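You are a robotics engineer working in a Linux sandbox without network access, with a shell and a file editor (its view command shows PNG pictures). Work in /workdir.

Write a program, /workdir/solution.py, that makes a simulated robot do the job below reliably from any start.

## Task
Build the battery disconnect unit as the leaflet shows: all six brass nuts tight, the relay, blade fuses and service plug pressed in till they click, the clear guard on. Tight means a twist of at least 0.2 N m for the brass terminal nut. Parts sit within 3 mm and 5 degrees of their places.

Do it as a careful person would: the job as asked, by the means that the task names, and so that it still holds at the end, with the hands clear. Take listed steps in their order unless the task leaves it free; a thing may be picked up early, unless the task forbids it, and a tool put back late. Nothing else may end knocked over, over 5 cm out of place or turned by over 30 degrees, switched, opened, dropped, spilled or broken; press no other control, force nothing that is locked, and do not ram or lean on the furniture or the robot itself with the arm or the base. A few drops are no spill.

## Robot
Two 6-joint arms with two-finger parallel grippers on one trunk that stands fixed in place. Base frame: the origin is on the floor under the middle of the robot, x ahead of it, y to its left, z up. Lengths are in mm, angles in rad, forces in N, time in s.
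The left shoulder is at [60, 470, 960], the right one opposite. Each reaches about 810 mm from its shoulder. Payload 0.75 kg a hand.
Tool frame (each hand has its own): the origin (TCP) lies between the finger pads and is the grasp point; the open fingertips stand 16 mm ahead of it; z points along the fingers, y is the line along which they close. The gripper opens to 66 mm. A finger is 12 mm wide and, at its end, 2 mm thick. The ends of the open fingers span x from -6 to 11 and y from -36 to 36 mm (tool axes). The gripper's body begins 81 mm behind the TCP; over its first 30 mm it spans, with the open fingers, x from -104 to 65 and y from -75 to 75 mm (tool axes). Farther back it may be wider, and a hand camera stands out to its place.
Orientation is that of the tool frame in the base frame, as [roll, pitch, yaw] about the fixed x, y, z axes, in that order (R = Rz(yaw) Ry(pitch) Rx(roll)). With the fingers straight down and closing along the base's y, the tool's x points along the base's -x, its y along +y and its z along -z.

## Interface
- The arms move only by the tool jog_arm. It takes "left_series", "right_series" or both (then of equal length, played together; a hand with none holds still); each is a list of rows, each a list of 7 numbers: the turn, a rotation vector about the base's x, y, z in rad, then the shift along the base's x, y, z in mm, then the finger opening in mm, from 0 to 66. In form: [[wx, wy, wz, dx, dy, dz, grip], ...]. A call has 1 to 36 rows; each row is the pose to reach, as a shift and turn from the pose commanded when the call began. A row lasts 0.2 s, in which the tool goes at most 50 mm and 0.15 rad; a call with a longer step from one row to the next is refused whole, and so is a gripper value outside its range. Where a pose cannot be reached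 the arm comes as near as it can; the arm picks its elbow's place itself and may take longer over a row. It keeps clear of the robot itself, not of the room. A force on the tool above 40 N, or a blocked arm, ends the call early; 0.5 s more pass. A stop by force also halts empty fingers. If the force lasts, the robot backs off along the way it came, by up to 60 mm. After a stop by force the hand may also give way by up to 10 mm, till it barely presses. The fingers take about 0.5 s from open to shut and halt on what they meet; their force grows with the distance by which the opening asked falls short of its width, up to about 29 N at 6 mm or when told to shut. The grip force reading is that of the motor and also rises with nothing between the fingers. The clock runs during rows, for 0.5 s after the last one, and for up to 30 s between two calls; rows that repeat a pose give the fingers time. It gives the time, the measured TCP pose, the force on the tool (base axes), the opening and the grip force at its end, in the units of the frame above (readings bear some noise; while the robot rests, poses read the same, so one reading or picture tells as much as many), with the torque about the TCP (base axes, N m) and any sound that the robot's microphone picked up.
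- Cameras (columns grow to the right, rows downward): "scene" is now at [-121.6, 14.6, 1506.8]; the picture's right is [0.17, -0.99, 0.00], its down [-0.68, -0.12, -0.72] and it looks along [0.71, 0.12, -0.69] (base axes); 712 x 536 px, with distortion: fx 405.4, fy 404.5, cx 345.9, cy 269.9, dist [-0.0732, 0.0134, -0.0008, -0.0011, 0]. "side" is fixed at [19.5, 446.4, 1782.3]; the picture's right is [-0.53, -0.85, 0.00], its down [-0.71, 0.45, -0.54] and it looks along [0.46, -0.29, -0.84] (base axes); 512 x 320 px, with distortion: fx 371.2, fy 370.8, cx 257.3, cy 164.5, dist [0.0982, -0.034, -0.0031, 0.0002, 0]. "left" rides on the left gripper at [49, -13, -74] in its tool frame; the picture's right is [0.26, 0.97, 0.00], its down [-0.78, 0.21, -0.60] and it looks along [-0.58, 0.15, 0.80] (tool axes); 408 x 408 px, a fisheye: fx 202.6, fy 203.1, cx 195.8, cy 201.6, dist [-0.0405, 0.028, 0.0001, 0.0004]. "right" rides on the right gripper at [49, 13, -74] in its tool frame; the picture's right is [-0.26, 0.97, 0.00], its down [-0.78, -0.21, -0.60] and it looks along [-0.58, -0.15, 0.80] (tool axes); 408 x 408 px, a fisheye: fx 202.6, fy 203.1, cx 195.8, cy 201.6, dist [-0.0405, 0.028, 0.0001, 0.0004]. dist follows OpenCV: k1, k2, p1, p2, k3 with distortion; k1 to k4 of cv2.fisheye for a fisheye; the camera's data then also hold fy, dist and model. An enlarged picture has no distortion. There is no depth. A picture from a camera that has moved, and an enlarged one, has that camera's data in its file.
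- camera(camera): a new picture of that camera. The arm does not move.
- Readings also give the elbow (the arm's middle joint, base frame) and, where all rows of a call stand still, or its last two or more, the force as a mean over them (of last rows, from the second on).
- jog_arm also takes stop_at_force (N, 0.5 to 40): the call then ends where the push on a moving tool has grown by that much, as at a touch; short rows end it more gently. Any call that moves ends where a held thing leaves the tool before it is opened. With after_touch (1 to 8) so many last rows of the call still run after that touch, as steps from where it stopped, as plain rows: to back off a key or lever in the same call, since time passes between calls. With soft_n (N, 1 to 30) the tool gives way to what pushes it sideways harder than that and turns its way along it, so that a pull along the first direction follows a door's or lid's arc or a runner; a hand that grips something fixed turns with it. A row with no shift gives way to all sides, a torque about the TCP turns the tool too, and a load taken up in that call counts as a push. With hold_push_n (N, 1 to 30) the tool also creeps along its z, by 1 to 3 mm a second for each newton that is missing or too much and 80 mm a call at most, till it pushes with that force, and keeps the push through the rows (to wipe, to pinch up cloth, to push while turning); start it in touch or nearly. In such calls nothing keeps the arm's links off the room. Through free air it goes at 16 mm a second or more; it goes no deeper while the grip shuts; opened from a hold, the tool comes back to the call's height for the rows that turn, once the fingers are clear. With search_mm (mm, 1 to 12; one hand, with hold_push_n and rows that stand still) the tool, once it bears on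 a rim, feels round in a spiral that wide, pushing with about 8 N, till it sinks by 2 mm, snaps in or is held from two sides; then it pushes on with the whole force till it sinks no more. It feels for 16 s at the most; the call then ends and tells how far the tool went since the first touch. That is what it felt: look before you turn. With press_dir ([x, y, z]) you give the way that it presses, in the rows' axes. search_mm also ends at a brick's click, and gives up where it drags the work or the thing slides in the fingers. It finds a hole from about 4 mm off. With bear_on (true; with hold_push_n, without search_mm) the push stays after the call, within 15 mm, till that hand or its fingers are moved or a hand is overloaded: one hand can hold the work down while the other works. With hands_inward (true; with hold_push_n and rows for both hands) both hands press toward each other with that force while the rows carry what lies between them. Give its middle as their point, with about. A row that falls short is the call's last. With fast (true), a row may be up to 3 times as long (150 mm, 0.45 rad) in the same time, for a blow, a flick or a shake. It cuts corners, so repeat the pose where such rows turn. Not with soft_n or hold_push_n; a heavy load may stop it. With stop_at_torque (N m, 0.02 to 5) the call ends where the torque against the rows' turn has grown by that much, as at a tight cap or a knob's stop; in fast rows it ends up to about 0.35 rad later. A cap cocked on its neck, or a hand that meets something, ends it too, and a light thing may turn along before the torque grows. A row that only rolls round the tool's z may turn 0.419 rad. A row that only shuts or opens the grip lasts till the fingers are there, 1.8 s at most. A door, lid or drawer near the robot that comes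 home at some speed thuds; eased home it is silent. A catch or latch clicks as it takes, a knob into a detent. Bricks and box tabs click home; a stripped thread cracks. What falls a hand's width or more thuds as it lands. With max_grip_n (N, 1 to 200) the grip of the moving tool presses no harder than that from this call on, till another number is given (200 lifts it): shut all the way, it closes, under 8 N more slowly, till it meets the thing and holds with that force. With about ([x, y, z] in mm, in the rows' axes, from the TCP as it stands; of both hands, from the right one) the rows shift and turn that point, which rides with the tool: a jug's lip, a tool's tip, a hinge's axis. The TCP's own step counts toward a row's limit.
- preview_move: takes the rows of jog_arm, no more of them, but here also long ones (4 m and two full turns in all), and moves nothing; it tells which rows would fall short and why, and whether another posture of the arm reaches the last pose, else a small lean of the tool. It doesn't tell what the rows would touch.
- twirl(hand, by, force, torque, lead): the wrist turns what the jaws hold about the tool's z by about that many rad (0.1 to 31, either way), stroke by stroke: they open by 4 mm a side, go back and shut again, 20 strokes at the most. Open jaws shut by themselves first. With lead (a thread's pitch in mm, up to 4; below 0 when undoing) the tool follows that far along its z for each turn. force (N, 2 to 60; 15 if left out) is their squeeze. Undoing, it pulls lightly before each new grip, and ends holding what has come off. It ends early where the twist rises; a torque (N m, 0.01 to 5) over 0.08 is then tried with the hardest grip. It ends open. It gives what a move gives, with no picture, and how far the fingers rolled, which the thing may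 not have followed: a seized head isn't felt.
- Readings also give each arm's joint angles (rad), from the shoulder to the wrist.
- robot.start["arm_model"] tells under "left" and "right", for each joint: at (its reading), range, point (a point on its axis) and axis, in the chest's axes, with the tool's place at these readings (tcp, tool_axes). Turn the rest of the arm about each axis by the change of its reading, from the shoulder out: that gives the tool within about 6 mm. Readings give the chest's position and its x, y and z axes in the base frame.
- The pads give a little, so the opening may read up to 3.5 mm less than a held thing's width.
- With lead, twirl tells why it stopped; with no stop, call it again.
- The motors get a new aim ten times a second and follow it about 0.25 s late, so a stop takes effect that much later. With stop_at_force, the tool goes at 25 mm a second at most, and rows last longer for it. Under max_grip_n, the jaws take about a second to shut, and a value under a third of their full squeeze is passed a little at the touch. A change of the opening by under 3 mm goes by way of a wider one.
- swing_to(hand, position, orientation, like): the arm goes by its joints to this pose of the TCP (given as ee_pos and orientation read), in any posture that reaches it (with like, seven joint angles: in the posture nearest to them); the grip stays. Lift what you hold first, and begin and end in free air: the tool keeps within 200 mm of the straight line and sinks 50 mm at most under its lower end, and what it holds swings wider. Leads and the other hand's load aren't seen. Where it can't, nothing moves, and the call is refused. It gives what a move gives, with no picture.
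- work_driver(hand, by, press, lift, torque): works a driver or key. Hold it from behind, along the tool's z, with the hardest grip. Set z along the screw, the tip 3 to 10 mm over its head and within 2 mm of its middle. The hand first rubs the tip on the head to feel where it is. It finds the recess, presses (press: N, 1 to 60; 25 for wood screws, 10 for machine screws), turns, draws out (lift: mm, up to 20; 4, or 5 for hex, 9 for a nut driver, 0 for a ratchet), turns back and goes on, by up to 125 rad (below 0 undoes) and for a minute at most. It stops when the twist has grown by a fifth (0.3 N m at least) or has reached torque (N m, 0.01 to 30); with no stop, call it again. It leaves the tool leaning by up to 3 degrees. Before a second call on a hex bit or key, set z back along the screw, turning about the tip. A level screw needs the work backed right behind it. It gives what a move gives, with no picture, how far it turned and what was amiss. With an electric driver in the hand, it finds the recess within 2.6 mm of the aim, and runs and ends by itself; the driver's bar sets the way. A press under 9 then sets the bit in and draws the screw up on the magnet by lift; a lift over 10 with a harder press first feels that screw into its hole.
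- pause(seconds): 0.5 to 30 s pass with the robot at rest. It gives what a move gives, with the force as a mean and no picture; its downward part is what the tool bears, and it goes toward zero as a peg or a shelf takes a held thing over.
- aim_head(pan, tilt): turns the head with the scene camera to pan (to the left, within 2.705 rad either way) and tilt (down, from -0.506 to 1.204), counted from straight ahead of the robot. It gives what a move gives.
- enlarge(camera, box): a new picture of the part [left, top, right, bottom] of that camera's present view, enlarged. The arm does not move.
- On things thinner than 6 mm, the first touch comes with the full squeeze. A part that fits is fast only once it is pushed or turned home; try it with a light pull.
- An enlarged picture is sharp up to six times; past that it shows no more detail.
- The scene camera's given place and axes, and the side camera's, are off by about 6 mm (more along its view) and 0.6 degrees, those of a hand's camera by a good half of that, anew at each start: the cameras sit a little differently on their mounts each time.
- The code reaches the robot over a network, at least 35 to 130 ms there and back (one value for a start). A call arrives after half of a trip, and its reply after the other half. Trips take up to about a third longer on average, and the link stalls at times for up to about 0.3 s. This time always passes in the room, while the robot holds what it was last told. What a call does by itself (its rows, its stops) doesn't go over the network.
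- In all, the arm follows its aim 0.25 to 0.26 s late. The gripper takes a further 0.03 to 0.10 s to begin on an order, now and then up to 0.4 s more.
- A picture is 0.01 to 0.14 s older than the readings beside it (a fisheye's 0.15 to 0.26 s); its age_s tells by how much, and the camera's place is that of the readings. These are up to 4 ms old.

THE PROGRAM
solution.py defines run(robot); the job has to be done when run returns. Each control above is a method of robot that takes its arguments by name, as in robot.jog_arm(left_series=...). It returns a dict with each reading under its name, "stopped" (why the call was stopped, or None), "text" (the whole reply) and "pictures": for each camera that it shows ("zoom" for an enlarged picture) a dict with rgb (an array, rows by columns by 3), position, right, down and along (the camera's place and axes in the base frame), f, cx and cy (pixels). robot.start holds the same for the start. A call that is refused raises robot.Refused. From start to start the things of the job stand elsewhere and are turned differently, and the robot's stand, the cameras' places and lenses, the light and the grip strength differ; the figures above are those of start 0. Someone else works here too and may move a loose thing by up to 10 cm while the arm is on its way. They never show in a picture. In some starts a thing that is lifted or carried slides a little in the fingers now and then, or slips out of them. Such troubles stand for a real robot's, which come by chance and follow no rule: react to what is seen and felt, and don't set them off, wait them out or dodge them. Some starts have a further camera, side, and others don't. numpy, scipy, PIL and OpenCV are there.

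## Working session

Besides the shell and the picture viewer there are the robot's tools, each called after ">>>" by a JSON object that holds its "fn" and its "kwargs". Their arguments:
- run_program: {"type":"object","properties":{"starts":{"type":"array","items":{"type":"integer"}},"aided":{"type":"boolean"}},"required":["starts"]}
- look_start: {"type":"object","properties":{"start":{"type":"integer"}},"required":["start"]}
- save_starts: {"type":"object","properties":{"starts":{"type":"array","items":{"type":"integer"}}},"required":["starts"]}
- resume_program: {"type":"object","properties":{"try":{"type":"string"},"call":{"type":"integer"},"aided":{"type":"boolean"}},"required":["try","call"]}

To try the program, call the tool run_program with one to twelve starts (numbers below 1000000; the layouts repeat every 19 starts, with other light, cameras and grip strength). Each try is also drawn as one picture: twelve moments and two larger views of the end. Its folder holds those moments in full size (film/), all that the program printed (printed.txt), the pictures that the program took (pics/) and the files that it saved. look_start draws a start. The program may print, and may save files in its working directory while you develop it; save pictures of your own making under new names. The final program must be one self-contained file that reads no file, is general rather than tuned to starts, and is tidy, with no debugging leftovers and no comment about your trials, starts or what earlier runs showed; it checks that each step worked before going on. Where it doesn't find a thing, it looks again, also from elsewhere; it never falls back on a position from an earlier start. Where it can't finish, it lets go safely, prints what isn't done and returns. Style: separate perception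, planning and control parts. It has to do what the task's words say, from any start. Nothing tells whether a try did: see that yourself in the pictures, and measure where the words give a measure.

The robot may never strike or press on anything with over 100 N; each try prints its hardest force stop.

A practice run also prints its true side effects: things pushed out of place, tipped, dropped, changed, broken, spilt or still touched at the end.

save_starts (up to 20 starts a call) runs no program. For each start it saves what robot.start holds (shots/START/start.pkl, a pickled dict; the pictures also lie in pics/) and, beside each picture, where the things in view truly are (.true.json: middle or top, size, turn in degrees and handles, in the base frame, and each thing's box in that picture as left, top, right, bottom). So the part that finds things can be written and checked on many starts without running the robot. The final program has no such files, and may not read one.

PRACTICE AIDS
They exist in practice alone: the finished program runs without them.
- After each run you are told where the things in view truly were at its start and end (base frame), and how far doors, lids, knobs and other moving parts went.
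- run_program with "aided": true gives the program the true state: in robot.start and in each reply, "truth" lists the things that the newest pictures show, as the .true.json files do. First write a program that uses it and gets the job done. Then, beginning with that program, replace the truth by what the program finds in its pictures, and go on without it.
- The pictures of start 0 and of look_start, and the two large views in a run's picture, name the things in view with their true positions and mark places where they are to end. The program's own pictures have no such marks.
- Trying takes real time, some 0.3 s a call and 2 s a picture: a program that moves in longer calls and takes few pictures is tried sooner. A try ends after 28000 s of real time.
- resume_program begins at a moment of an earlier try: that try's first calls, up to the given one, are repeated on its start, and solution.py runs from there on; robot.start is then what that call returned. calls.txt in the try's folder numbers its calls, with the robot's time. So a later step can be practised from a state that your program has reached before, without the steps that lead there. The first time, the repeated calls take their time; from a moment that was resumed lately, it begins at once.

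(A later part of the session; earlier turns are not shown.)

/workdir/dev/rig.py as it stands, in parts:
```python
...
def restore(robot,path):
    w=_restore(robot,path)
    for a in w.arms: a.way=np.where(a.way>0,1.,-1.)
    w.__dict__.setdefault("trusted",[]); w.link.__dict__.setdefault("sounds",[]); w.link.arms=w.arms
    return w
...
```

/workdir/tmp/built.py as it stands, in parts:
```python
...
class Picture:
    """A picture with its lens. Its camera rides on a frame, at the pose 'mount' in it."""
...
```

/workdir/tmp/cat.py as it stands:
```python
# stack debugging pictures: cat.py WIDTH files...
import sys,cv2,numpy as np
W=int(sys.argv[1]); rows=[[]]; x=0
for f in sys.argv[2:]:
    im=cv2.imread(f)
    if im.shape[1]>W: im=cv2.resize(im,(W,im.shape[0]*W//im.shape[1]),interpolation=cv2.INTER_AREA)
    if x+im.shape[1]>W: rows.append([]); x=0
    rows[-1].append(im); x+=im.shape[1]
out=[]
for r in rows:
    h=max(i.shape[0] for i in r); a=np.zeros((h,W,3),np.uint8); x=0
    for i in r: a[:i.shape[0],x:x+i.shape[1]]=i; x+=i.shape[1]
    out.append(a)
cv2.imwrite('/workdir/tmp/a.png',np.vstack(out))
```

```bash
cd /workdir; ./py tmp/cat.py 800 runs/047_start112/f005_inspect.jpg runs/047_start112/f007_stock.jpg; cat dev/rig.py | head -150; cat tmp/stub.py; cat dev/offline.py 2>/dev/null
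```

```text
"""helpers for experiments with the real modules"""
import sys,pickle,time,os,glob,io
sys.path[:0]=['/workdir/dev','/workdir/src','/workdir/tmp']
try:
    from k_job import *
except ModuleNotFoundError:
    from j_skills import *
from viz import overlay,label,sheet,plot
np.set_printoptions(precision=2,suppress=True,linewidth=200)
K=np.r_[1,1,1,57.3,57.3,57.3]
def things(r):
    t=r['truth']; return t['things'] if isinstance(t,dict) else t
def _named():
    N={}
    for k in [CHASSIS,*TRAYS,*PARTS]: N['kind '+k.name]=k; N['shape '+k.name]=k.shape
    for p in PLACES: N['place '+p.name]=p
    N['none']=None; N['deck']=DECK; N['leaflet']=LEAFLET; N['tub']=TUB
    return N
class _P(pickle.Pickler):
    def persistent_id(self,o): return 'none' if isinstance(o,(Fit,Picture)) else self.ids.get(id(o))
class _U(pickle.Unpickler):
    def persistent_load(self,n): return self.named[n]
def checkpoint(w,tag):
    for t in w.world.things+[w.world.chassis]: t.debug=None
    w.eyes.last=None
    N=_named(); N['robot']=w.link.robot; N['holds']=w.planner.holds
    with open(f'ck_{w.link.calls:04d}_{tag}.pkl','wb') as f:
        p=_P(f); p.ids={id(v):k for k,v in N.items() if v is not None}; p.dump(w)
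def restore(robot,path):
    w=_restore(robot,path)
    for a in w.arms: a.way=np.where(a.way>0,1.,-1.)
    w.__dict__.setdefault("trusted",[]); w.link.__dict__.setdefault("sounds",[]); w.link.arms=w.arms
    return w
def _restore(robot,path):
    path=sorted(glob.glob(path if path[0]=='/' else '/workdir/runs/'+path))[-1]
    with open(path,'rb') as f:
        u=_U(f); u.named=_named(); u.named['robot']=robot; u.named['holds']=functools.cache(Holds); w=u.load()
    if robot is not None and 'left_ee_pos' in robot.start:
        d=max(norm(np.array(robot.start[s+'_ee_pos'])-w.link.readings[s+'_ee_pos']) for s in SIDES)
        if d>0.3: print('RESTORE differs',d)
    return w
_n=[0]
def show(fit,tag,size=360,bodies=None):
    """saves the overlays of a fit"""
    ims=[]
    for pic in dict.fromkeys(p for p,b in fit.pairs):
        bs=[b for p,b in fit.pairs if p is pic]
        ims.append(label(overlay(pic,bs,fit.scene(pic),size,'all',most=500),tag+' '+' '.join('%.2f/%d'%fit.quality(b,pic) for b in bs[:3])))
    _n[0]+=1; cv2.imwrite(f'f{_n[0]:03d}_{tag.split()[0]}.jpg',np.hstack(ims)[...,::-1])
def snap(pics,tag,size=400):
    ims=[label(cv2.resize(p.rgb,(int(size*p.size[0]/p.size[1]),size),interpolation=cv2.INTER_AREA),tag) for p in pics]
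    _n[0]+=1; cv2.imwrite(f'f{_n[0]:03d}_{tag.split()[0]}.jpg',np.hstack(ims)[...,::-1])
def keep_scene(pic,eyes):
    _n[0]+=1; k=1400/pic.size[0]; im=cv2.resize(np.minimum(pic.rgb,255).astype(np.uint8),None,fx=k,fy=k,interpolation=cv2.INTER_AREA)
    for t in eyes.world.things:
        cv2.polylines(im,[cv2.convexHull((pic.project(t.corners())*k).astype(np.int32))],True,(0,255,255) if t.place else (255,0,255),1)
    cv2.imwrite(f'f{_n[0]:03d}_stock.jpg',im[...,::-1])
def start_number(): return int(os.getcwd().split('start')[-1])
def go(w):
    import resource,traceback
    try: w.run()
    except Exception: traceback.print_exc(file=sys.stdout); print('CRASH')
    print('rss',resource.getrusage(0).ru_maxrss//1024,'cpu %.0f'%time.process_time()); print('\n'*3+' '*2500)

# ---- logging of moves (dev only)
LOG=[]
def _patch():
    follow,confirm=Arm.follow,Arm.confirm
    def f(s,targets,opening=None,**o):
        q0=s.joints(); held=s.held; r=None
        try:
            r=follow(s,targets,opening,**o); return r
        finally:
            LOG.append(dict(call=s.link.calls,side=s.side,q0=q0,target=np.array(targets[-1]),n=len(targets),command=np.array(s.command),way=s.way.copy(),q=s.joints(),held=held and held.thing.kind.name,
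                grasp=held and held.grasp,force=s.force(),stop=r,who=[sys._getframe(k).f_code.co_name for k in (1,2,3)]))
    def c(s,T,within):
        d=difference(T,s.pose())
        if norm(d[:3])>min(within,3.0): print('   miss',sys._getframe(1).f_code.co_name,sys._getframe(2).f_code.co_name,d*K,'q',s.joints(),'dq',1e3*(s.model.solve(T)-s.joints()),'way',s.way,'F',s.force())
        return confirm(s,T,within)
    Arm.follow,Arm.confirm=f,c
_patch()
_go=go
def go(w):
    _go(w); pickle.dump(LOG,open('log.pkl','wb'))

# ---- dev runs end after an hour of the robot's time
LIMIT=[3700]
_call=Link.call
def _limited(s,name,**a):
    if s.readings['clock']>LIMIT[0]: raise RuntimeError('dev time limit')
    return _call(s,name,**a)
Link.call=_limited
import sys; sys.path.insert(0,'/workdir/dev')
from rig import *
def run(robot):
    go(Job(robot))
from rig import *
class FakeArm:
    def __init__(s,side):
        s.side=side; s.chain=Chain(side); s.held=None; s.opening=66
        cam=make_pose(np.array([[.26*(1 if side=='left' else -1),-.78,-.58],[.97,.21*(1 if side=='left' else -1),.15*(1 if side=='left' else -1)],[0,-.6,.8]]),(49,-13 if side=='left' else 13,-74))
        s.model=Calibration(s.chain,cam); s.q=Worker.rest_posture(s)
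    def joints(s): return s.q
    def pose(s): return s.model.pose(s.q)
    def width(s): return s.opening
KINDS={k.name:k for k in PARTS}
def world(n):
    d=pickle.load(open(f'/workdir/tmp/det{n}.pkl','rb')); W=World(); A=shift(z=740-d['bench_z'])
    W.bench_z=740.; W.bench=A@d['bench']; W.chassis=Thing(CHASSIS,A@d['chassis']); W.trays=[Thing(k,A@T) for k,T in zip(TRAYS,d['trays'])]
    W.head=Frame(A@d['head']); W.furniture=[Body(s,W.bench) for s in (LEAFLET,TUB)]+[Body(DECK,np.eye(4))]; W.things=[Thing(KINDS[k],A@T) for k,T in d['things']]
    for t in W.things: t.pose=W.lowered(t.shape,t.pose,unit(t.middle()-W.head.pose[:3,3]))
    for t in W.of_kind(RESISTOR):
        if t.pose[2,2]<-.5: t.pose=W.lowered(t.shape,turned_about(t.pose,rot_exp(t.pose[:3,0]*math.pi),t.middle()),-UP)
    return W
def topview(W,scale=0.42,extra=(),title=''):
    im=np.full((int(760*scale),int(1400*scale),3),235,np.uint8)
    def px(p): p=np.asarray(p); return np.round(16*scale*np.stack([700-p[...,1],900-p[...,0]],-1)).astype(np.int32)
    cv2.polylines(im,[px(apply(W.bench,[(BENCH_X[0],BENCH_Y[0],0),(BENCH_X[1],BENCH_Y[0],0),(BENCH_X[1],BENCH_Y[1],0),(BENCH_X[0],BENCH_Y[1],0)]))],True,(0,0,0),1,cv2.LINE_AA,4)
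    names=list(COLOURS); ps=[(apply(b.pose,p.points),COLOURS[names[p.material]] if names[p.material]!='mat' else (170,175,185)) for b in W.bodies()+W.furniture+list(extra) for p in b.shape.pieces]
    for P,c in sorted(ps,key=lambda t:t[0][:,2].max()): cv2.fillConvexPoly(im,cv2.convexHull(px(P)),c,cv2.LINE_AA,4)
    for y in (470,-470):
        for r in (575,700): cv2.circle(im,tuple(px((60,y,0))),int(16*scale*r),(255,0,255),1,cv2.LINE_AA,4)
    return label(im,title)
```

View /workdir/tmp/a.png

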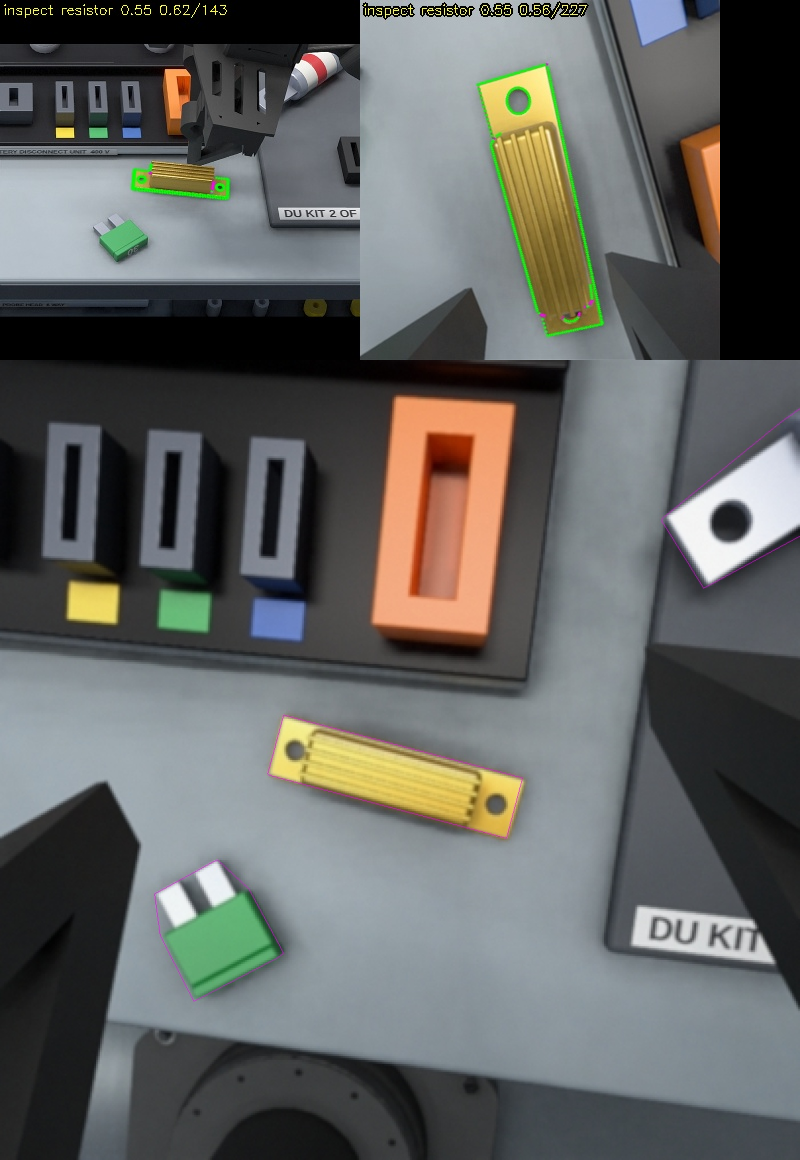

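```bash
cd /workdir; cat tmp/tp.py | head -40; sed -n 100,125p runs/047_start112/calls.txt | cut -c1-150; ls runs/047_start112/pics | head -150 | tr '\n' ' '; sed -n 383,392p runs/047_start117/calls.txt | cut -c1-150; cat src/c_fitting.py | sed -n 1,275p
```

```text
from offline import *
import json
from PIL import Image
d,x,y,yaw=sys.argv[1],*map(float,sys.argv[2:5]); first=int(sys.argv[5])
W=world(int(d.split('start')[1])%19); W.chassis.pose=make_pose(rot_z(yaw*DEG),(x,y,740)); W.things=[]
done=[]
for f in sorted(glob.glob(f'/workdir/runs/{d}/pics/*_zoom.json'),key=lambda f:int(f.split('/')[-1].split('_')[0])):
    j=json.load(open(f)); n=int(f.split('/')[-1].split('_')[0])
    if j['position'][2]<1300 or n<first: continue
    j['rgb']=np.array(Image.open(f[:-4]+'png').convert('RGB')); pic=Picture(j)
    px=pic.project(W.chassis.corners()); 
    if np.abs((px.min(0)+px.max(0))/2-pic.size/2).max()>60 or not 0.8<(np.ptp(px,axis=0)/pic.size).max()<1.0: continue
    pic.frame.expect(8,0.7*DEG)
    for st in (6,3): Fit([(pic,W.chassis)],[pic.frame],W.bodies(),1000).run((st,2),search=True)
    q=Fit([(pic,W.chassis)],[pic.frame],W.bodies(),1000).run((1,.6)).quality()[0]
    s=f'{n} q{q:.2f} '; 
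    for p in [p for p in PLACES if p not in done][:2]:
        t=W.seen_at(pic,p.kind,W.chassis.pose@shift(z=p.depth/2*(p.kind is NUT or p.clicks))@p.pose,W.bodies()+W.furniture); ql,ev,th=W.last
        s+=f'| {p.name} {ql:.2f} {ev:.2f} z{(th.pose-W.chassis.pose@p.pose)[2,3]:.1f} {"YES" if t else ""}'
        if t: t.pose=W.chassis.pose@p.pose; t.place=p; W.things.append(t); done.append(p)
    print(s,flush=True)
100 185.6 s jog_arm
101 186.6 s jog_arm
102 188.2 s jog_arm
103 189.7 s jog_arm
104 191.5 s jog_arm
105 196.0 s jog_arm
106 196.1 s enlarge
107 203.3 s jog_arm
108 203.4 s enlarge
109 210.5 s jog_arm
110 210.6 s camera
111 210.8 s enlarge
112 210.9 s enlarge
113 211.0 s enlarge
114 211.2 s enlarge
115 211.3 s enlarge
116 211.4 s enlarge
117 211.6 s enlarge
118 211.7 s enlarge
119 211.8 s enlarge
120 212.0 s enlarge
121 212.1 s enlarge
122 212.2 s enlarge
123 212.3 s enlarge
124 212.5 s enlarge
125 212.6 s enlarge
000_left.json 000_left.png 000_right.json 000_right.png 000_scene.json 000_scene.png 000_side.json 000_side.png 007_scene.json 007_scene.png 008_zoom.json 008_zoom.png 009_zoom.json 009_zoom.png 010_zoom.json 010_zoom.png 011_zoom.json 011_zoom.png 012_zoom.json 012_zoom.png 013_zoom.json 013_zoom.png 014_zoom.json 014_zoom.png 015_zoom.json 015_zoom.png 016_zoom.json 016_zoom.png 017_zoom.json 017_zoom.png 018_zoom.json 018_zoom.png 019_zoom.json 019_zoom.png 020_zoom.json 020_zoom.png 021_zoom.json 021_zoom.png 022_zoom.json 022_zoom.png 023_zoom.json 023_zoom.png 024_zoom.json 024_zoom.png 025_zoom.json 025_zoom.png 028_left.json 028_left.png 029_zoom.json 029_zoom.png 032_left.json 032_left.png 033_zoom.json 033_zoom.png 036_left.json 036_left.png 037_zoom.json 037_zoom.png 040_left.json 040_left.png 041_zoom.json 041_zoom.png 043_left.json 043_left.png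 044_zoom.json 044_zoom.png 047_left.json 047_left.png 048_zoom.json 048_zoom.png 051_left.json 051_left.png 052_zoom.json 052_zoom.png 054_left.json 054_left.png 055_zoom.json 055_zoom.png 058_left.json 058_left.png 059_zoom.json 059_zoom.png 063_right.json 063_right.png 064_zoom.json 064_zoom.png 067_right.json 067_right.png 068_zoom.json 068_zoom.png 071_right.json 071_right.png 072_zoom.json 072_zoom.png 075_right.json 075_right.png 076_zoom.json 076_zoom.png 078_right.json 078_right.png 079_zoom.json 079_zoom.png 082_right.json 082_right.png 083_zoom.json 083_zoom.png 085_right.json 085_right.png 086_zoom.json 086_zoom.png 089_right.json 089_right.png 090_zoom.json 090_zoom.png 092_right.json 092_right.png 093_zoom.json 093_zoom.png 098_zoom.json 098_zoom.png 1000_zoom.json 1000_zoom.png 1001_zoom.json 1001_zoom.png 1002_zoom.json 1002_zoom.png 1003_zoom.json 1003_zoom.png 1004_zoom.json 1004_zoom.png 1005_zoom.json 1005_zoom.png 1006_zoom.json 1006_zoom.png 1007_zoom.json 1007_zoom.png 1008_zoom.json 1008_zoom.png 1009_scene.json 1009_scene.png 1010_zoom.json 1010_zoom.png 1011_zoom.json 1011_zoom.png 1012_zoom.json 1012_zoom.png 1013_zoom.json 1013_zoom.png 1014_zoom.json 1014_zoom.png 383 698.0 s jog_arm
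384 698.1 s enlarge
385 698.2 s enlarge
386 699.5 s jog_arm
387 702.3 s jog_arm
388 710.2 s jog_arm
389 712.2 s jog_arm
390 712.3 s enlarge
391 712.6 s camera
392 712.7 s enlarge
from a_geometry import *  # build: drop

# ----------------------------------------------------------------------------
# Perception: fitting shapes to the edges in pictures
# ----------------------------------------------------------------------------

LOG_COLOURS = np.log(np.array(list(COLOURS.values()), float) + 12)
PROFILE = 12    # an edge is sought this many steps to either side
PEAKS = 4       # candidates kept for each edge point


class Picture:
    """A picture with its lens. Its camera rides on a frame, at the pose 'mount' in it."""

    def __init__(self, shot, frame=None, mount=None):
        self.rgb = np.asarray(shot["rgb"])
        self.size = np.array(self.rgb.shape[1::-1])
        self.focal = np.array([shot["f"], shot.get("fy", shot["f"])], float)
        self.centre = np.array([shot["cx"], shot["cy"]], float) - 0.5
        self.model = shot.get("model")
        self.dist = np.asarray(shot.get("dist", np.zeros(5)), float)
        self.frame = frame or Frame(self.stated_pose(shot))
        self.mount = np.eye(4) if mount is None else mount
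        self._blurred = {}

    @staticmethod
    def stated_pose(shot):
        u, _, v = np.linalg.svd(np.array([shot["right"], shot["down"], shot["along"]], float).T)
        return make_pose(u @ v, shot["position"])

    @property
    def pose(self):
        return self.frame.pose @ self.mount

    def project(self, points):
        """Pixels of points in the base frame."""
        p = apply(inverse(self.pose), points)
        if self.model == "fisheye":
            r = np.maximum(np.hypot(p[..., 0], p[..., 1]), 1e-9)
            a = np.arctan2(r, p[..., 2])
            xy = p[..., :2] * (a * np.polyval(np.r_[self.dist[::-1], 1], a * a) / r)[..., None]
        else:
            xy = p[..., :2] / np.maximum(p[..., 2:], 1.0)
            if self.model:
                k1, k2, p1, p2, k3 = self.dist
                x, y = xy[..., 0], xy[..., 1]
                r2 = np.minimum(x * x + y * y, 2.0)
                k = 1 + r2 * (k1 + r2 * (k2 + r2 * k3))
                xy = np.stack([x * k + 2 * p1 * x * y + p2 * (r2 + 2 * x * x), y * k + p1 * (r2 + 2 * y * y) + 2 * p2 * x * y], -1)
        return xy * self.focal + self.centre

    def rays(self, pixels):
        """Directions, in the base frame, of the rays through pixels."""
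        xy = (np.asarray(pixels, float).reshape(-1, 2) - self.centre) / self.focal
        if self.model == "fisheye":
            r = np.maximum(np.linalg.norm(xy, axis=1), 1e-9)
            a = r
            for _ in range(6):
                a = r / np.polyval(np.r_[self.dist[::-1], 1], a * a)
            d = np.c_[xy * (np.sin(a) / r)[:, None], np.cos(a)]
        else:
            if self.model:
                xy = cv2.undistortPoints(xy[:, None], np.eye(3), self.dist)[:, 0]
            d = unit(np.c_[xy, np.ones(len(xy))])
        return d @ self.pose[:3, :3].T

    def on_level(self, pixels, z):
        """Where the rays through pixels meet the height z."""
        d, origin = self.rays(pixels), self.pose[:3, 3]
        return origin + d * ((z - origin[2]) / np.minimum(d[:, 2], -1e-3))[:, None]

    def contains(self, pixels, margin=0.0):
        inside = ((pixels > margin) & (pixels < self.size - 1 - margin)).all(-1)
        if self.model == "fisheye":
            inside &= np.linalg.norm((pixels - self.centre) / self.focal, axis=-1) < 0.95
        return inside

    def sample(self, pixels, step=1):
        """Colours at pixels (rows x columns x 2), smoothed to suit samples that lie step apart."""
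        if step not in self._blurred:
            self._blurred[step] = cv2.GaussianBlur(self.rgb, (0, 0), 0.5 * step) if step > 1 else self.rgb
        return cv2.remap(self._blurred[step], pixels.astype(np.float32), None, cv2.INTER_LINEAR,
                         borderMode=cv2.BORDER_REPLICATE).astype(np.float32)


def peaks(slope, merit):
    """The merit where the slope along a row has a peak, and how far beside the cell that peak lies."""
    before, here, after = slope[:, 1:-3], slope[:, 2:-2], slope[:, 3:-1]
    return merit * ((here > before) & (here >= after)), np.clip(0.5 * (after - before) / np.maximum(2 * here - before - after, 1e-6), -0.5, 0.5)


class Edges:
    """Points on the visible edges of one body in one picture, and the picture's edges near each."""

    def __init__(self, picture, body, scene, step, most=400):
        self.picture, self.body, self.step = picture, body, step
        self._choose(scene, most)
        self.count = len(self.local)
        if self.count:
            self._search()

    def _choose(self, scene, most):
        picture, shape, T = self.picture, self.body.shape, self.body.pose
        eye = picture.pose[:3, 3]
        ends = shape.points[shape.edge_ends]
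        sight = unit(apply(inverse(T), eye) - ends.mean(1))
        facing = np.einsum("ekj,ej->ek", shape.edge_normals, sight)
        edge = np.flatnonzero(((facing[:, 0] > 0) != (facing[:, 1] > 0)) | (shape.edge_sharp & (facing.max(1) > 0.05)))
        # Long edges are cut up, so that only what lies in the picture uses up samples.
        cuts = np.ceil(np.linalg.norm(ends[edge, 1] - ends[edge, 0], axis=1) / 12).astype(int)
        start = (np.arange(cuts.sum()) - np.repeat(np.cumsum(cuts) - cuts, cuts)) / np.repeat(cuts, cuts)
        edge, width = np.repeat(edge, cuts), 1 / np.repeat(cuts, cuts)
        way = ends[edge, 1] - ends[edge, 0]
        a = picture.project(apply(T, ends[edge, 0] + way * start[:, None]))
        b = picture.project(apply(T, ends[edge, 0] + way * (start + width)[:, None]))
        length = np.linalg.norm(b - a, axis=1) * picture.contains((a + b) / 2)
        length *= np.where(width < 0.2, 0.5, 1.0)
        total = np.cumsum(length)
        count = int(min(1.5 * most, total[-1] / (2.5 * self.step))) if len(total) else 0
        self.local = np.zeros((0, 3))
        if count < 1:
            return
        at = (np.arange(count) + 0.5) * total[-1] / count
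        k = np.searchsorted(total, at)
        share = start[k] + width[k] * (1 - (total[k] - at) / length[k])
        edge, tangent = edge[k], unit(b[k] - a[k])
        local = ends[edge, 0] + way[k] * share[:, None]
        pixels = picture.project(apply(T, local))
        normal = np.c_[-tangent[:, 1], tangent[:, 0]]
        lifted = apply(T, local + 0.15 * unit(shape.edge_normals[edge].sum(1))) - eye
        beside = np.vstack([pixels - 1.5 * self.step * normal, pixels + 1.5 * self.step * normal])
        far, material, _ = cast_rays(scene, eye, np.vstack([unit(lifted), picture.rays(beside)]))
        distance = np.linalg.norm(lifted, axis=1)
        sides = material[count:].reshape(2, count)
        keep = (far[:count] > distance - 0.3) & picture.contains(pixels, 4 * self.step)
        keep &= (sides != MATERIAL["black"]).any(0)
        keep &= ~((sides == MATERIAL["finger"]) & (far[count:].reshape(2, count) < distance)).any(0)
        self.edge, self.share, self.local = edge[keep], share[keep], local[keep]
        self.pixels, self.normal, self.sides = pixels[keep], normal[keep], sides[:, keep]
        self.noise = np.hypot(0.35 * self.step, 0.12 * picture.focal[0] / distance[keep])

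    def _search(self):
        reach = PROFILE + 3
        line = self.pixels[:, None] + np.arange(-reach, reach + 1)[None, :, None] * self.step * self.normal[:, None]
        along = (self.normal[:, ::-1] * (1, -1) * self.step)[:, None]
        colour = sum(self.picture.sample(line + k * along, self.step) for k in (-1, 0, 1)) / 3
        logs = np.log(colour + 12)
        wanted = LOG_COLOURS[self.sides[1]] - LOG_COLOURS[self.sides[0]]
        light = wanted.mean(1, keepdims=True)
        hue, light = wanted - light, np.sign(light) * np.clip(np.abs(light) - 0.45, 0, 0.6)
        size = np.maximum(np.hypot(light, np.linalg.norm(hue, axis=1, keepdims=True)), 1e-6)
        known = (size > 0.2) & (self.sides != MATERIAL["hole"]).all(0)[:, None]
        self.worth = np.where(known[:, 0], 1.0, 0.5)
        levels = np.einsum("npk,nk->np", logs, (hue + light / 3) / size)
        change = lambda values: (values[:, 4:-2] + values[:, 5:-1] - values[:, 2:-4] - values[:, 1:-5]) / 2
        strength = np.maximum(np.where(known, change(levels), np.linalg.norm(change(logs), axis=2) * 0.6) - 0.03, 0)
        slope = np.linalg.norm(colour[:, 2:] - colour[:, :-2], axis=2)
        merit = strength / (strength + 0.15) * slope[:, 2:-2] / (slope[:, 2:-2] + 6) * self.picture.contains(line[:, 3:-3], 2)
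        # Beside a glaring face, an edge may show only in the change of colour that it should have.
        (score, fine), (tinted, tinted_fine) = peaks(slope, merit), peaks(levels[:, 2:] - levels[:, :-2], merit * known)
        hidden = 0.5 * tinted > cv2.dilate(score, np.ones((1, 3), np.uint8))
        score, fine = np.where(hidden, 0.9 * tinted, score), np.where(hidden, tinted_fine, fine)
        best = np.argsort(-score, axis=1)[:, :PEAKS]
        self.offsets = (best - PROFILE + np.take_along_axis(fine, best, 1)) * self.step
        self.scores = np.take_along_axis(score, best, 1)

    def moved(self):
        """How far each point has gone along its normal since it was chosen, in pixels."""
        return ((self.picture.project(apply(self.body.pose, self.local)) - self.pixels) * self.normal).sum(1)

    def gradients(self):
        """The points in the base frame, and the pixels that each goes along its normal for each mm."""
        points = apply(self.body.pose, self.local)
        pixels = self.picture.project(points[None] + 0.1 * np.vstack([np.zeros(3), np.eye(3)])[:, None])
        return points, (((pixels[1:] - pixels[0]) * self.normal).sum(2) / 0.1).T

    def match(self, moved, width):
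        """For each point, the miss to its likeliest candidate, and how well that one fits (0 to 1)."""
        miss = self.offsets - moved[:, None]
        fit = self.scores * np.exp(-0.5 * (miss / (width * self.noise[:, None])) ** 2)
        best = fit.argmax(1)[:, None]
        return np.take_along_axis(miss, best, 1)[:, 0], np.take_along_axis(fit, best, 1)[:, 0]

    def support(self):
        """The worth of the points that lie on an edge of the picture, and the worth of all of them."""
        if not self.count:
            return 0.0, 0.0
        return float(self.match(self.moved(), 2.0)[1] @ self.worth), float(self.worth.sum())


class Fit:
    """Moves the free frames (bodies, cameras) till the bodies' edges lie on those of the pictures."""

    SHARE = 0.25    # neighbouring edge points err alike, so each counts as a part of a measurement

    def __init__(self, pairs, free, scene, most=400):
        """pairs: (picture, body); scene: the bodies that may hide edges, or a function that gives them for a picture."""
        self.pairs, self.free, self.most = pairs, free, most
        self.scene = scene if callable(scene) else lambda picture: scene
        self.edges = []
        self.prior = np.zeros((6 * len(free),) * 2)
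        for k, frame in enumerate(free):
            self.prior[6 * k:6 * k + 6, 6 * k:6 * k + 6] = frame.weight

    def run(self, steps=(2, 1), search=False, at=None):
        """steps: how coarsely each round looks, in pixels, or in mm at the point 'at'."""
        for k, step in enumerate(steps):
            pixels = {p: step if at is None else max(1, round(step * p.focal[0] / norm(at - p.pose[:3, 3]))) for p, _ in self.pairs}
            self.edges = [e for e in (Edges(p, b, self.scene(p), pixels[p], self.most) for p, b in self.pairs) if e.count]
            if not self.edges:
                break
            searched = search and k == 0
            if searched:
                self._search()
            self._descend((5, 3, 2) if searched else (12, 8, 5, 3, 2) if k == 0 else (6, 4, 2.5, 2))
        return self

    def quality(self, body=None, picture=None):
        """The share of edge points that were found, and how many there are."""
        chosen = [e.support() for e in self.edges if body in (None, e.body) and picture in (None, e.picture)]
        found, total = np.sum(chosen, 0) if chosen else (0, 0)
        return found / max(total, 1e-6), total

    def _jacobian(self, edges):
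        points, g = edges.gradients()
        J = np.zeros((edges.count, len(self.prior)))
        for k, frame in enumerate(self.free):
            sign = (frame is edges.body) - (frame is edges.picture.frame)
            if sign:
                J[:, 6 * k:6 * k + 6] = sign * np.c_[g, np.cross(points - frame.pose[:3, 3], g)]
        return J

    def _strain(self):
        return np.concatenate([difference(f.belief, f.pose) for f in self.free])

    def _move(self, step):
        for k, frame in enumerate(self.free):
            frame.pose = nudge(frame.pose, step[6 * k:6 * k + 6])

    def _search(self, tries=500):
        """Draws poses from the belief, and narrows down on those under which most edges are found."""
        random = np.random.default_rng(0)
        J = np.vstack([self._jacobian(e) / e.step for e in self.edges])
        offsets = np.vstack([e.offsets / e.step for e in self.edges])
        scores = np.vstack([e.scores * e.worth[:, None] for e in self.edges])
        some = np.linspace(0, len(J) - 1, min(len(J), 250)).astype(int)
        J, offsets, scores = J[some], offsets[some], scores[some]
        grid = np.arange(-2 * PROFILE - 4, 2 * PROFILE + 5) / 2
        root = np.linalg.cholesky(np.linalg.inv(self.prior))
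        strain, parents = self._strain(), np.zeros((1, len(root)))
        for spread, width in ((1.0, 2.0), (0.5, 1.5), (0.25, 1.0), (0.12, 0.8)):
            table = (scores[:, None] * np.exp(-0.5 * ((offsets[:, None] - grid[None, :, None]) / width) ** 2)).max(2)
            steps = parents[random.integers(len(parents), size=tries)] + spread * random.standard_normal((tries, len(root))) @ root.T
            steps = np.vstack([parents, steps])
            cell = np.clip(np.rint(2 * (steps @ J.T - grid[0])).astype(int), 0, len(grid) - 1)
            merit = table[np.arange(len(J)), cell].mean(1) - 0.003 * (((steps - strain) @ self.prior) * (steps - strain)).sum(1)
            parents = steps[np.argsort(-merit)[:12]]
        self._move(parents[0])

    def _descend(self, widths):
        jacobians = [self._jacobian(e) for e in self.edges]
        moved = [e.moved() for e in self.edges]
        strain, step = self._strain(), np.zeros(len(self.prior))
        for width in np.repeat(widths, 2):
            H, b = self.prior.copy(), self.prior @ (strain - step)
            for edges, J, start in zip(self.edges, jacobians, moved):
                miss, fit = edges.match(start + J @ step, width)
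                w = self.SHARE * edges.worth * fit / (edges.noise * max(1, width / 3)) ** 2
                H += (J * w[:, None]).T @ J
                b += J.T @ (w * miss)
            step += np.linalg.solve(H, b)
        self._move(step)
        covariance = np.linalg.inv(H)
        for k, frame in enumerate(self.free):
            frame.covariance = covariance[6 * k:6 * k + 6, 6 * k:6 * k + 6]
```

```bash
cd /workdir; for f in runs/047_start*/printed.txt runs/043_start*/printed.txt; do awk -v f=$f '/== /{step=$0} /^   ! /{ if (step ~ /tight/ && $0 ~ /stopped/) print f, step, substr($0,1,120)}' $f; done | cut -c1-220; grep -h "strokes" runs/047_start*/printed.txt runs/043_start*/printed.txt | awk '{print $6,$7,$8,$9}' | sort | uniq -c
```

```text
runs/047_start117/printed.txt [308 509s c69 f52] == back left nut tight    ! 346 jog_arm None stopped in row 18 (left hand): the force on the tool passed its limit at 40 N (the readings are fr
runs/047_start117/printed.txt [308 509s c69 f52] == back left nut tight    ! 360 jog_arm None stopped in row 21 (left hand): the arm was blocked (hand on something outside); the commanded pose
runs/047_start117/printed.txt [308 509s c69 f52] == back left nut tight    ! 363 jog_arm None stopped in row 11 (left hand): the arm was blocked (hand on something outside); the commanded pose
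runs/047_start117/printed.txt [308 509s c69 f52] == back left nut tight    ! 368 jog_arm None stopped in row 23 (left hand): the arm was blocked (hand on something outside); the commanded pose
runs/047_start117/printed.txt [308 509s c69 f52] == back left nut tight    ! 371 jog_arm None stopped in row 20 (left hand): the arm was blocked (hand on something outside); the commanded pose
runs/047_start120/printed.txt [605 1040s c79 f66] == front left nut tight    ! 785 jog_arm None stopped in row 16 (left hand): the force on the tool passed its limit at 40 N (the readings are fr
runs/043_start32/printed.txt [268 437s c60 f45] == back left nut tight    ! 321 jog_arm None stopped in row 21 (left hand): the arm was blocked (hand on something outside); the commanded pose
runs/043_start32/printed.txt [268 437s c60 f45] == back left nut tight    ! 324 jog_arm None stopped in row 11 (left hand): the arm was blocked (hand on something outside); the commanded pose
runs/043_start32/printed.txt [268 437s c60 f45] == back left nut tight    ! 328 jog_arm None stopped in row 5 (left hand): the arm was blocked (hand on something outside); the commanded pose 
runs/043_start32/printed.txt [268 437s c60 f45] == back left nut tight    ! 331 jog_arm None stopped in row 19 (left hand): the arm was blocked (hand on something outside); the commanded pose
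runs/043_start32/printed.txt [268 437s c60 f45] == back left nut tight    ! 335 jog_arm None stopped in row 7 (left hand): the arm was blocked (hand on something outside); the commanded pose 
runs/043_start32/printed.txt [268 437s c60 f45] == back left nut tight    ! 338 jog_arm None stopped in row 18 (left hand): the arm was blocked (hand on something outside); the commanded pose
runs/043_start32/printed.txt [268 437s c60 f45] == back left nut tight    ! 343 jog_arm None stopped in row 6 (left hand): the arm was blocked (hand on something outside); the commanded pose 
runs/043_start32/printed.txt [526 1011s c67 f61] == back right nut tight    ! 576 jog_arm None stopped in row 21 (right hand): the force on the tool passed its limit at 40 N (the readings are f
      1 left 13 tilt 17
      1 left 13 tilt 31
      1 left 14 tilt 17
      1 left 15 tilt 10
      1 left 15 tilt 17
      1 left 18 tilt 0
      1 left 18 tilt 10
      1 left 19 tilt 10
      2 left 20 tilt 17
      2 left 23 tilt 10
     11 left 45 tilt 0
     30 left 46 tilt 0
      1 left 5 tilt 45
      1 left 7 tilt 24
      1 left 7 tilt 31
      1 left 9 tilt 24
      3 right 11 tilt 24
      1 right 11 tilt 38
      1 right 12 tilt 24
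      1 right 12 tilt 31
      1 right 12 tilt 38
      1 right 12 tilt 45
      1 right 13 tilt 17
      1 right 14 tilt 17
      1 right 15 tilt 17
      2 right 15 tilt 24
      2 right 16 tilt 17
      2 right 16 tilt 24
      1 right 17 tilt 17
      1 right 17 tilt 24
      1 right 18 tilt 17
      2 right 20 tilt 10
     10 right 45 tilt 0
     15 right 46 tilt 0
      1 right 9 tilt 38
```

```bash
cd /workdir; sed -n '/== back left nut tight/,/== back middle nut$/p' runs/043_start32/printed.txt | cut -c1-200;  sed -n '/== back right nut tight/,/== front left nut$/p' runs/043_start32/printed.txt | cut -c1-200; sed -n '/== front left nut tight/,/== front middle nut$/p' runs/047_start120/printed.txt | cut -c1-200
cat > tmp/tc.py <<'E'
from offline import *
import json
from PIL import Image
def load(f,frame=None):
    j=json.load(open(f)); j['rgb']=np.array(Image.open(f[:-4]+'png').convert('RGB')); return Picture(j,frame)
w=restore(None,'047_start117/ck_0308*')
for f in sorted(glob.glob('/workdir/runs/047_start117/pics/*_zoom.json'),key=lambda f:int(f.split('/')[-1].split('_')[0])):
    n=int(f.split('/')[-1].split('_')[0]); j=json.load(open(f))
    if 384<n<400: print(n,j['position'],j['f'])
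E
./py tmp/tc.py
```

```text
[268 437s c60 f45] == back left nut tight
   left q 0.63 [ 1.19 -0.36 -0.22 -0.26 -1.93  0.25]
[272 448s c60 f46] strokes left 46 tilt 0 [ 0.62 -0.16  7.99]
   stroke brisk 0 337/338 25.6 23.9 False [ 1.8 -2.4  0.6] [ 1.42 -1.31 -0.31]
   stroke brisk 0 337/338 24.9 24.0 False [-10.1  10.6  -2.2] [ 1.75 -1.31  0.26]
   stroke brisk 0 337/338 26.0 26.0 False [ 1.8 -2.8  0.3] [-0.26 -0.05 -0.21]
   stroke brisk 0 337/338 24.3 24.2 False [-1.9  0.   0. ] [-0.58  0.27 -0.05]
   stroke brisk 0 337/338 25.0 24.0 False [-6.6  8.2 -2.1] [ 1.58 -1.2   0.48]
   stroke wary 0 45/45 25.8 25.8 False [-21.   18.7   0.8] [-1.06 -0.39 -0.45]
   slow test at 5.0 turns: None
   stroke plain 0 254/255 25.7 24.1 False [ 12.4 -14.4   0. ] [-1.23  0.42  0.66]
   stroke plain 0 201/255 25.9 24.2 True [ 7.  -7.7 -0.4] [-0.69 -1.    0.98]
   ! 321 jog_arm None stopped in row 21 (left hand): the arm was blocked (hand on something outside); the commanded pose is now the measured one
   ! 324 jog_arm None stopped in row 11 (left hand): the arm was blocked (hand on something outside); the commanded pose is now the measured one
   ! 328 jog_arm None stopped in row 5 (left hand): the arm was blocked (hand on something outside); the commanded pose is now the measured one
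   ! 331 jog_arm None stopped in row 19 (left hand): the arm was blocked (hand on something outside); the commanded pose is now the measured one
   ! 335 jog_arm None stopped in row 7 (left hand): the arm was blocked (hand on something outside); the commanded pose is now the measured one
   ! 338 jog_arm None stopped in row 18 (left hand): the arm was blocked (hand on something outside); the commanded pose is now the measured one
   ! 343 jog_arm None stopped in row 6 (left hand): the arm was blocked (hand on something outside); the commanded pose is now the measured one
   stroke wary 0 2/45 24.2 24.4 True [ 8.4 -9.8 -1.2] [ 1.4   0.89 -0.85]
   left q 0.60 [-0.55  4.7   0.64  0.16  0.31 -4.31]
[355 639s c61 f47] screwed 6.5 turns 2 True [0.07 4.54 0.64]
[355 639s c61 f47] == back middle nut
[526 1011s c67 f61] == back right nut tight
   left q 0.58 [ 1.31 -0.79  1.38  0.73 -1.45 -0.38]
[530 1025s c68 f62] strokes right 46 tilt 0 [ 0.71 -0.04  8.13]
   stroke brisk 0 337/338 25.9 25.9 False [-13.5 -10.7  -0.3] [-0.15  0.37 -0.05]
   stroke brisk 0 337/338 24.0 24.0 False [ 3.5  4.2 -0.1] [0.47 0.94 0.93]
   stroke brisk 0 337/338 25.8 25.8 False [-2.3 -2.1 -0.4] [-0.55  0.09  0.09]
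   stroke brisk 0 336/338 24.3 24.2 False [-1.7 -1.3 -0.6] [-0.68 -0.24 -1.45]
   stroke brisk 0 337/338 25.8 25.8 False [-7.3 -7.6 -0.1] [-0.34  0.52 -0.46]
   stroke brisk 0 149/150 24.2 24.1 False [2.2 1.9 0.3] [-0.67 -0.84  1.2 ]
   stroke wary 0 45/45 25.2 24.4 False [2.2 1.  5.3] [-0.14 -0.26 -0.76]
   slow test at 5.1 turns: None
   stroke plain 0 254/255 23.9 23.9 False [21.8 20.5 -2.2] [-1.58  0.82 -0.07]
   ! 576 jog_arm None stopped in row 21 (right hand): the force on the tool passed its limit at 40 N (the readings are from after the stop); the commanded pose is now the measured one
   stroke plain 0 127/255 25.7 23.5 True [ 0.5  0.9 -1.4] [-1.82 -9.28 -0.79]
   stroke wary 0 31/45 24.4 24.2 True [10.1  8.3  0.1] [ 6.88 -0.61  1.65]
   stroke wary 0 44/45 24.3 23.5 False [ -5.3 -10.1   1. ] [ 9.   -2.95  2.45]
   stroke plain 0 7/255 24.6 24.3 True [-13.4 -11.1  -1. ] [1.29 0.72 1.73]
   stroke wary 0 8/45 24.4 24.1 True [ 3.1  3.7 -1.9] [-2.52 -1.06 -1.68]
   left q 0.59 [ 0.28 -0.41  0.67 -0.68 -0.19  2.51]
[604 1168s c68 f63] screwed 7.6 turns 2 True [ 0.99 -0.45  0.67]
[604 1168s c68 f63] == front left nut
[605 1040s c79 f66] == front left nut tight
   left q 0.61 [ 0.17 -0.41 -0.12 -0.73  0.12 -0.18]
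[609 1051s c79 f67] strokes left 46 tilt 0 [0.78 0.45 7.86]
   stroke brisk 0 337/338 24.9 24.4 False [-2.3  1.9  0.2] [-0.47 -0.08 -1.29]
   stroke brisk 0 336/338 26.2 25.8 False [ 2.9 -4.1  0.2] [-0.68  0.03 -0.23]
   stroke brisk 0 337/338 24.4 24.1 False [ 3.6 -3.9  0.3] [-0.56 -0.08  0.96]
   stroke brisk 0 337/338 26.2 26.0 False [ 1.5 -2.2  0.2] [ 0.04 -0.68  0.03]
   stroke brisk 0 337/338 24.1 24.3 False [-4.3  1.9  0.1] [-1.39  0.45 -1.64]
   stroke plain 0 254/255 24.2 24.2 False [ 10.6 -11.2  -6.1] [-0.49  0.44 -1.22]
   stroke plain 0 254/255 26.0 26.0 False [  7.  -11.6  -0.9] [-4.12 -4.74 -0.08]
   stroke plain 0 71/255 25.2 22.7 True [-0.9  1.8  0.1] [-6.23 -8.49  1.82]
   stroke wary 0 44/45 25.6 24.4 False [-9.   3.1  0.8] [-2.2  -7.62  1.55]
   stroke plain 0 68/255 25.7 23.7 True [ 8.2 -7.9  0.1] [-5.38 -8.32  1.29]
   stroke wary 0 45/45 25.5 24.8 False [-10.3   6.3  -0.2] [-2.19 -6.94  1.57]
   stroke wary 0 44/45 25.5 24.9 False [-10.9   6.1  -0.3] [-2.01 -6.99  0.82]
   stroke wary 0 45/45 25.8 24.2 False [-5.4 -1.4  1.8] [-2.25 -7.4   1.93]
   stroke wary 0 45/45 26.2 24.8 False [-5.  -2.3  1.7] [-1.82 -7.    0.83]
   stroke wary 0 45/45 26.0 24.8 False [-11.8   7.2   0.3] [-2.03 -7.01  1.74]
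   stroke wary 0 45/45 25.7 24.7 False [-6.5  0.3  2.1] [-1.98 -6.88  1.6 ]
   stroke wary 0 45/45 26.0 24.8 False [-9.6  4.3  1.7] [-1.91 -7.03  2.27]
   stroke wary 0 21/45 25.7 24.7 True [ 7.8 -8.4 -0.3] [-0.16 -1.76  1.79]
   left q 0.55 [ 0.02 -0.29 -0.29 -0.86  0.4   2.14]
[706 1281s c80 f68] screwed 8.9 turns 1 True [ 0.81  0.16 -0.29]
Trouble: the front left nut did not get tight.
[706 1281s c80 f68] trouble
   miss glide travel [-1.59  0.98 -3.45 -0.3   0.28 -0.08] q [-0.58 -0.35  2.05 -0.    1.43 -0.58] dq [-8.    3.64  8.33  1.97 -4.73 -9.87] way [-1. -1.  1.  1.  1. -1.] F [10.6  5.1  1.8]
   chassis q 0.57 [ 0.3   0.18 -0.05]
   left q 0.59 [-0.2  -0.01  0.6   0.33  0.07 -0.27]
[732 1299s c83 f71] strokes left 46 tilt 0 [0.61 0.16 0.31]
   stroke plain 0 20/255 25.7 24.3 True [ 9.4 -8.5  1.5] [-0.34 -1.39 -1.16]
   stroke wary 0 44/45 26.0 25.5 False [-10.5   5.    0.3] [-1.8  -5.97  0.52]
   stroke plain 0 92/255 25.9 15.2 True [-1.   1.  -1.4] [-14.85  -9.     0.92]
   stroke wary 0 45/45 25.7 25.0 False [-10.    4.4   2.3] [-1.92 -6.38  1.85]
   stroke plain 0 21/255 26.1 24.5 True [ 8.8 -8.6  1.9] [ 0.1  -1.56  0.94]
   stroke wary 0 44/45 25.9 25.9 False [-3.   0.4  5.4] [-0.71 -1.09  0.45]
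   stroke plain 0 68/255 26.0 21.0 True [ 6.5 -8.1  0. ] [ -7.34 -10.35   1.42]
   stroke wary 0 45/45 26.0 25.0 False [-3.4 -1.   2.9] [-1.7  -6.18  1.35]
   stroke plain 0 91/255 26.0 15.6 True [ 7.4 -9.5  1.4] [-14.2   -9.04   1.13]
   stroke wary 0 44/45 25.8 25.3 False [-10.7   5.9   0.3] [-1.22 -5.95  1.41]
   ! 785 jog_arm None stopped in row 16 (left hand): the force on the tool passed its limit at 40 N (the readings are from after the stop); the commanded pose is now the measured one
   stroke plain 0 111/255 26.1 9.2 True [-5.8  5.5 -4.8] [-18.62  -4.67   1.36]
   miss glide approach [ 7.61 16.54 -6.04  1.84  0.67  2.13] q [ 0.82  0.64  1.39 -0.01  1.12  2.97] dq [-28.38   8.19   6.99 -15.98  15.91  16.02] way [-1.  1.  1. -1. -1.  1.] F [ -0.2 -11.4   5.7]
Trouble: the left hand did not get to where it was sent.
[790 1427s c84 f71] trouble
   chassis q 0.54 [-1.5   7.83  1.19]
   left q 0.59 [-0.01  0.13 -0.25  0.24 -0.24  1.09]
[816 1444s c88 f74] strokes left 46 tilt 0 [0.6  0.3  0.06]
   stroke plain 0 17/255 25.9 24.5 True [ 9.  -9.   1.2] [-0.33 -1.18 -0.78]
   stroke wary 0 44/45 25.6 24.6 False [-12.7   7.4   0. ] [-2.4  -7.41  1.23]
   stroke plain 0 64/255 25.9 21.1 True [ 7.8 -7.6  1.1] [ -7.39 -11.32   1.67]
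   stroke wary 0 45/45 26.0 24.7 False [-13.4   8.   -0.4] [-1.95 -6.88  1.4 ]
   stroke plain 0 28/255 25.9 25.2 True [ 8.8 -9.2  0.8] [ 0.19 -4.    1.19]
   stroke wary 0 43/45 25.8 25.1 True [ 0.8 -0.6  0.5] [-1.7  -6.39  0.72]
   left q 0.54 [ 0.1  -0.33 -0.18 -0.67  0.53 -1.85]
[851 1508s c88 f75] screwed 2.5 turns 2 True [ 0.7  -0.04 -0.18]
[851 1508s c88 f75] == front middle nut
```

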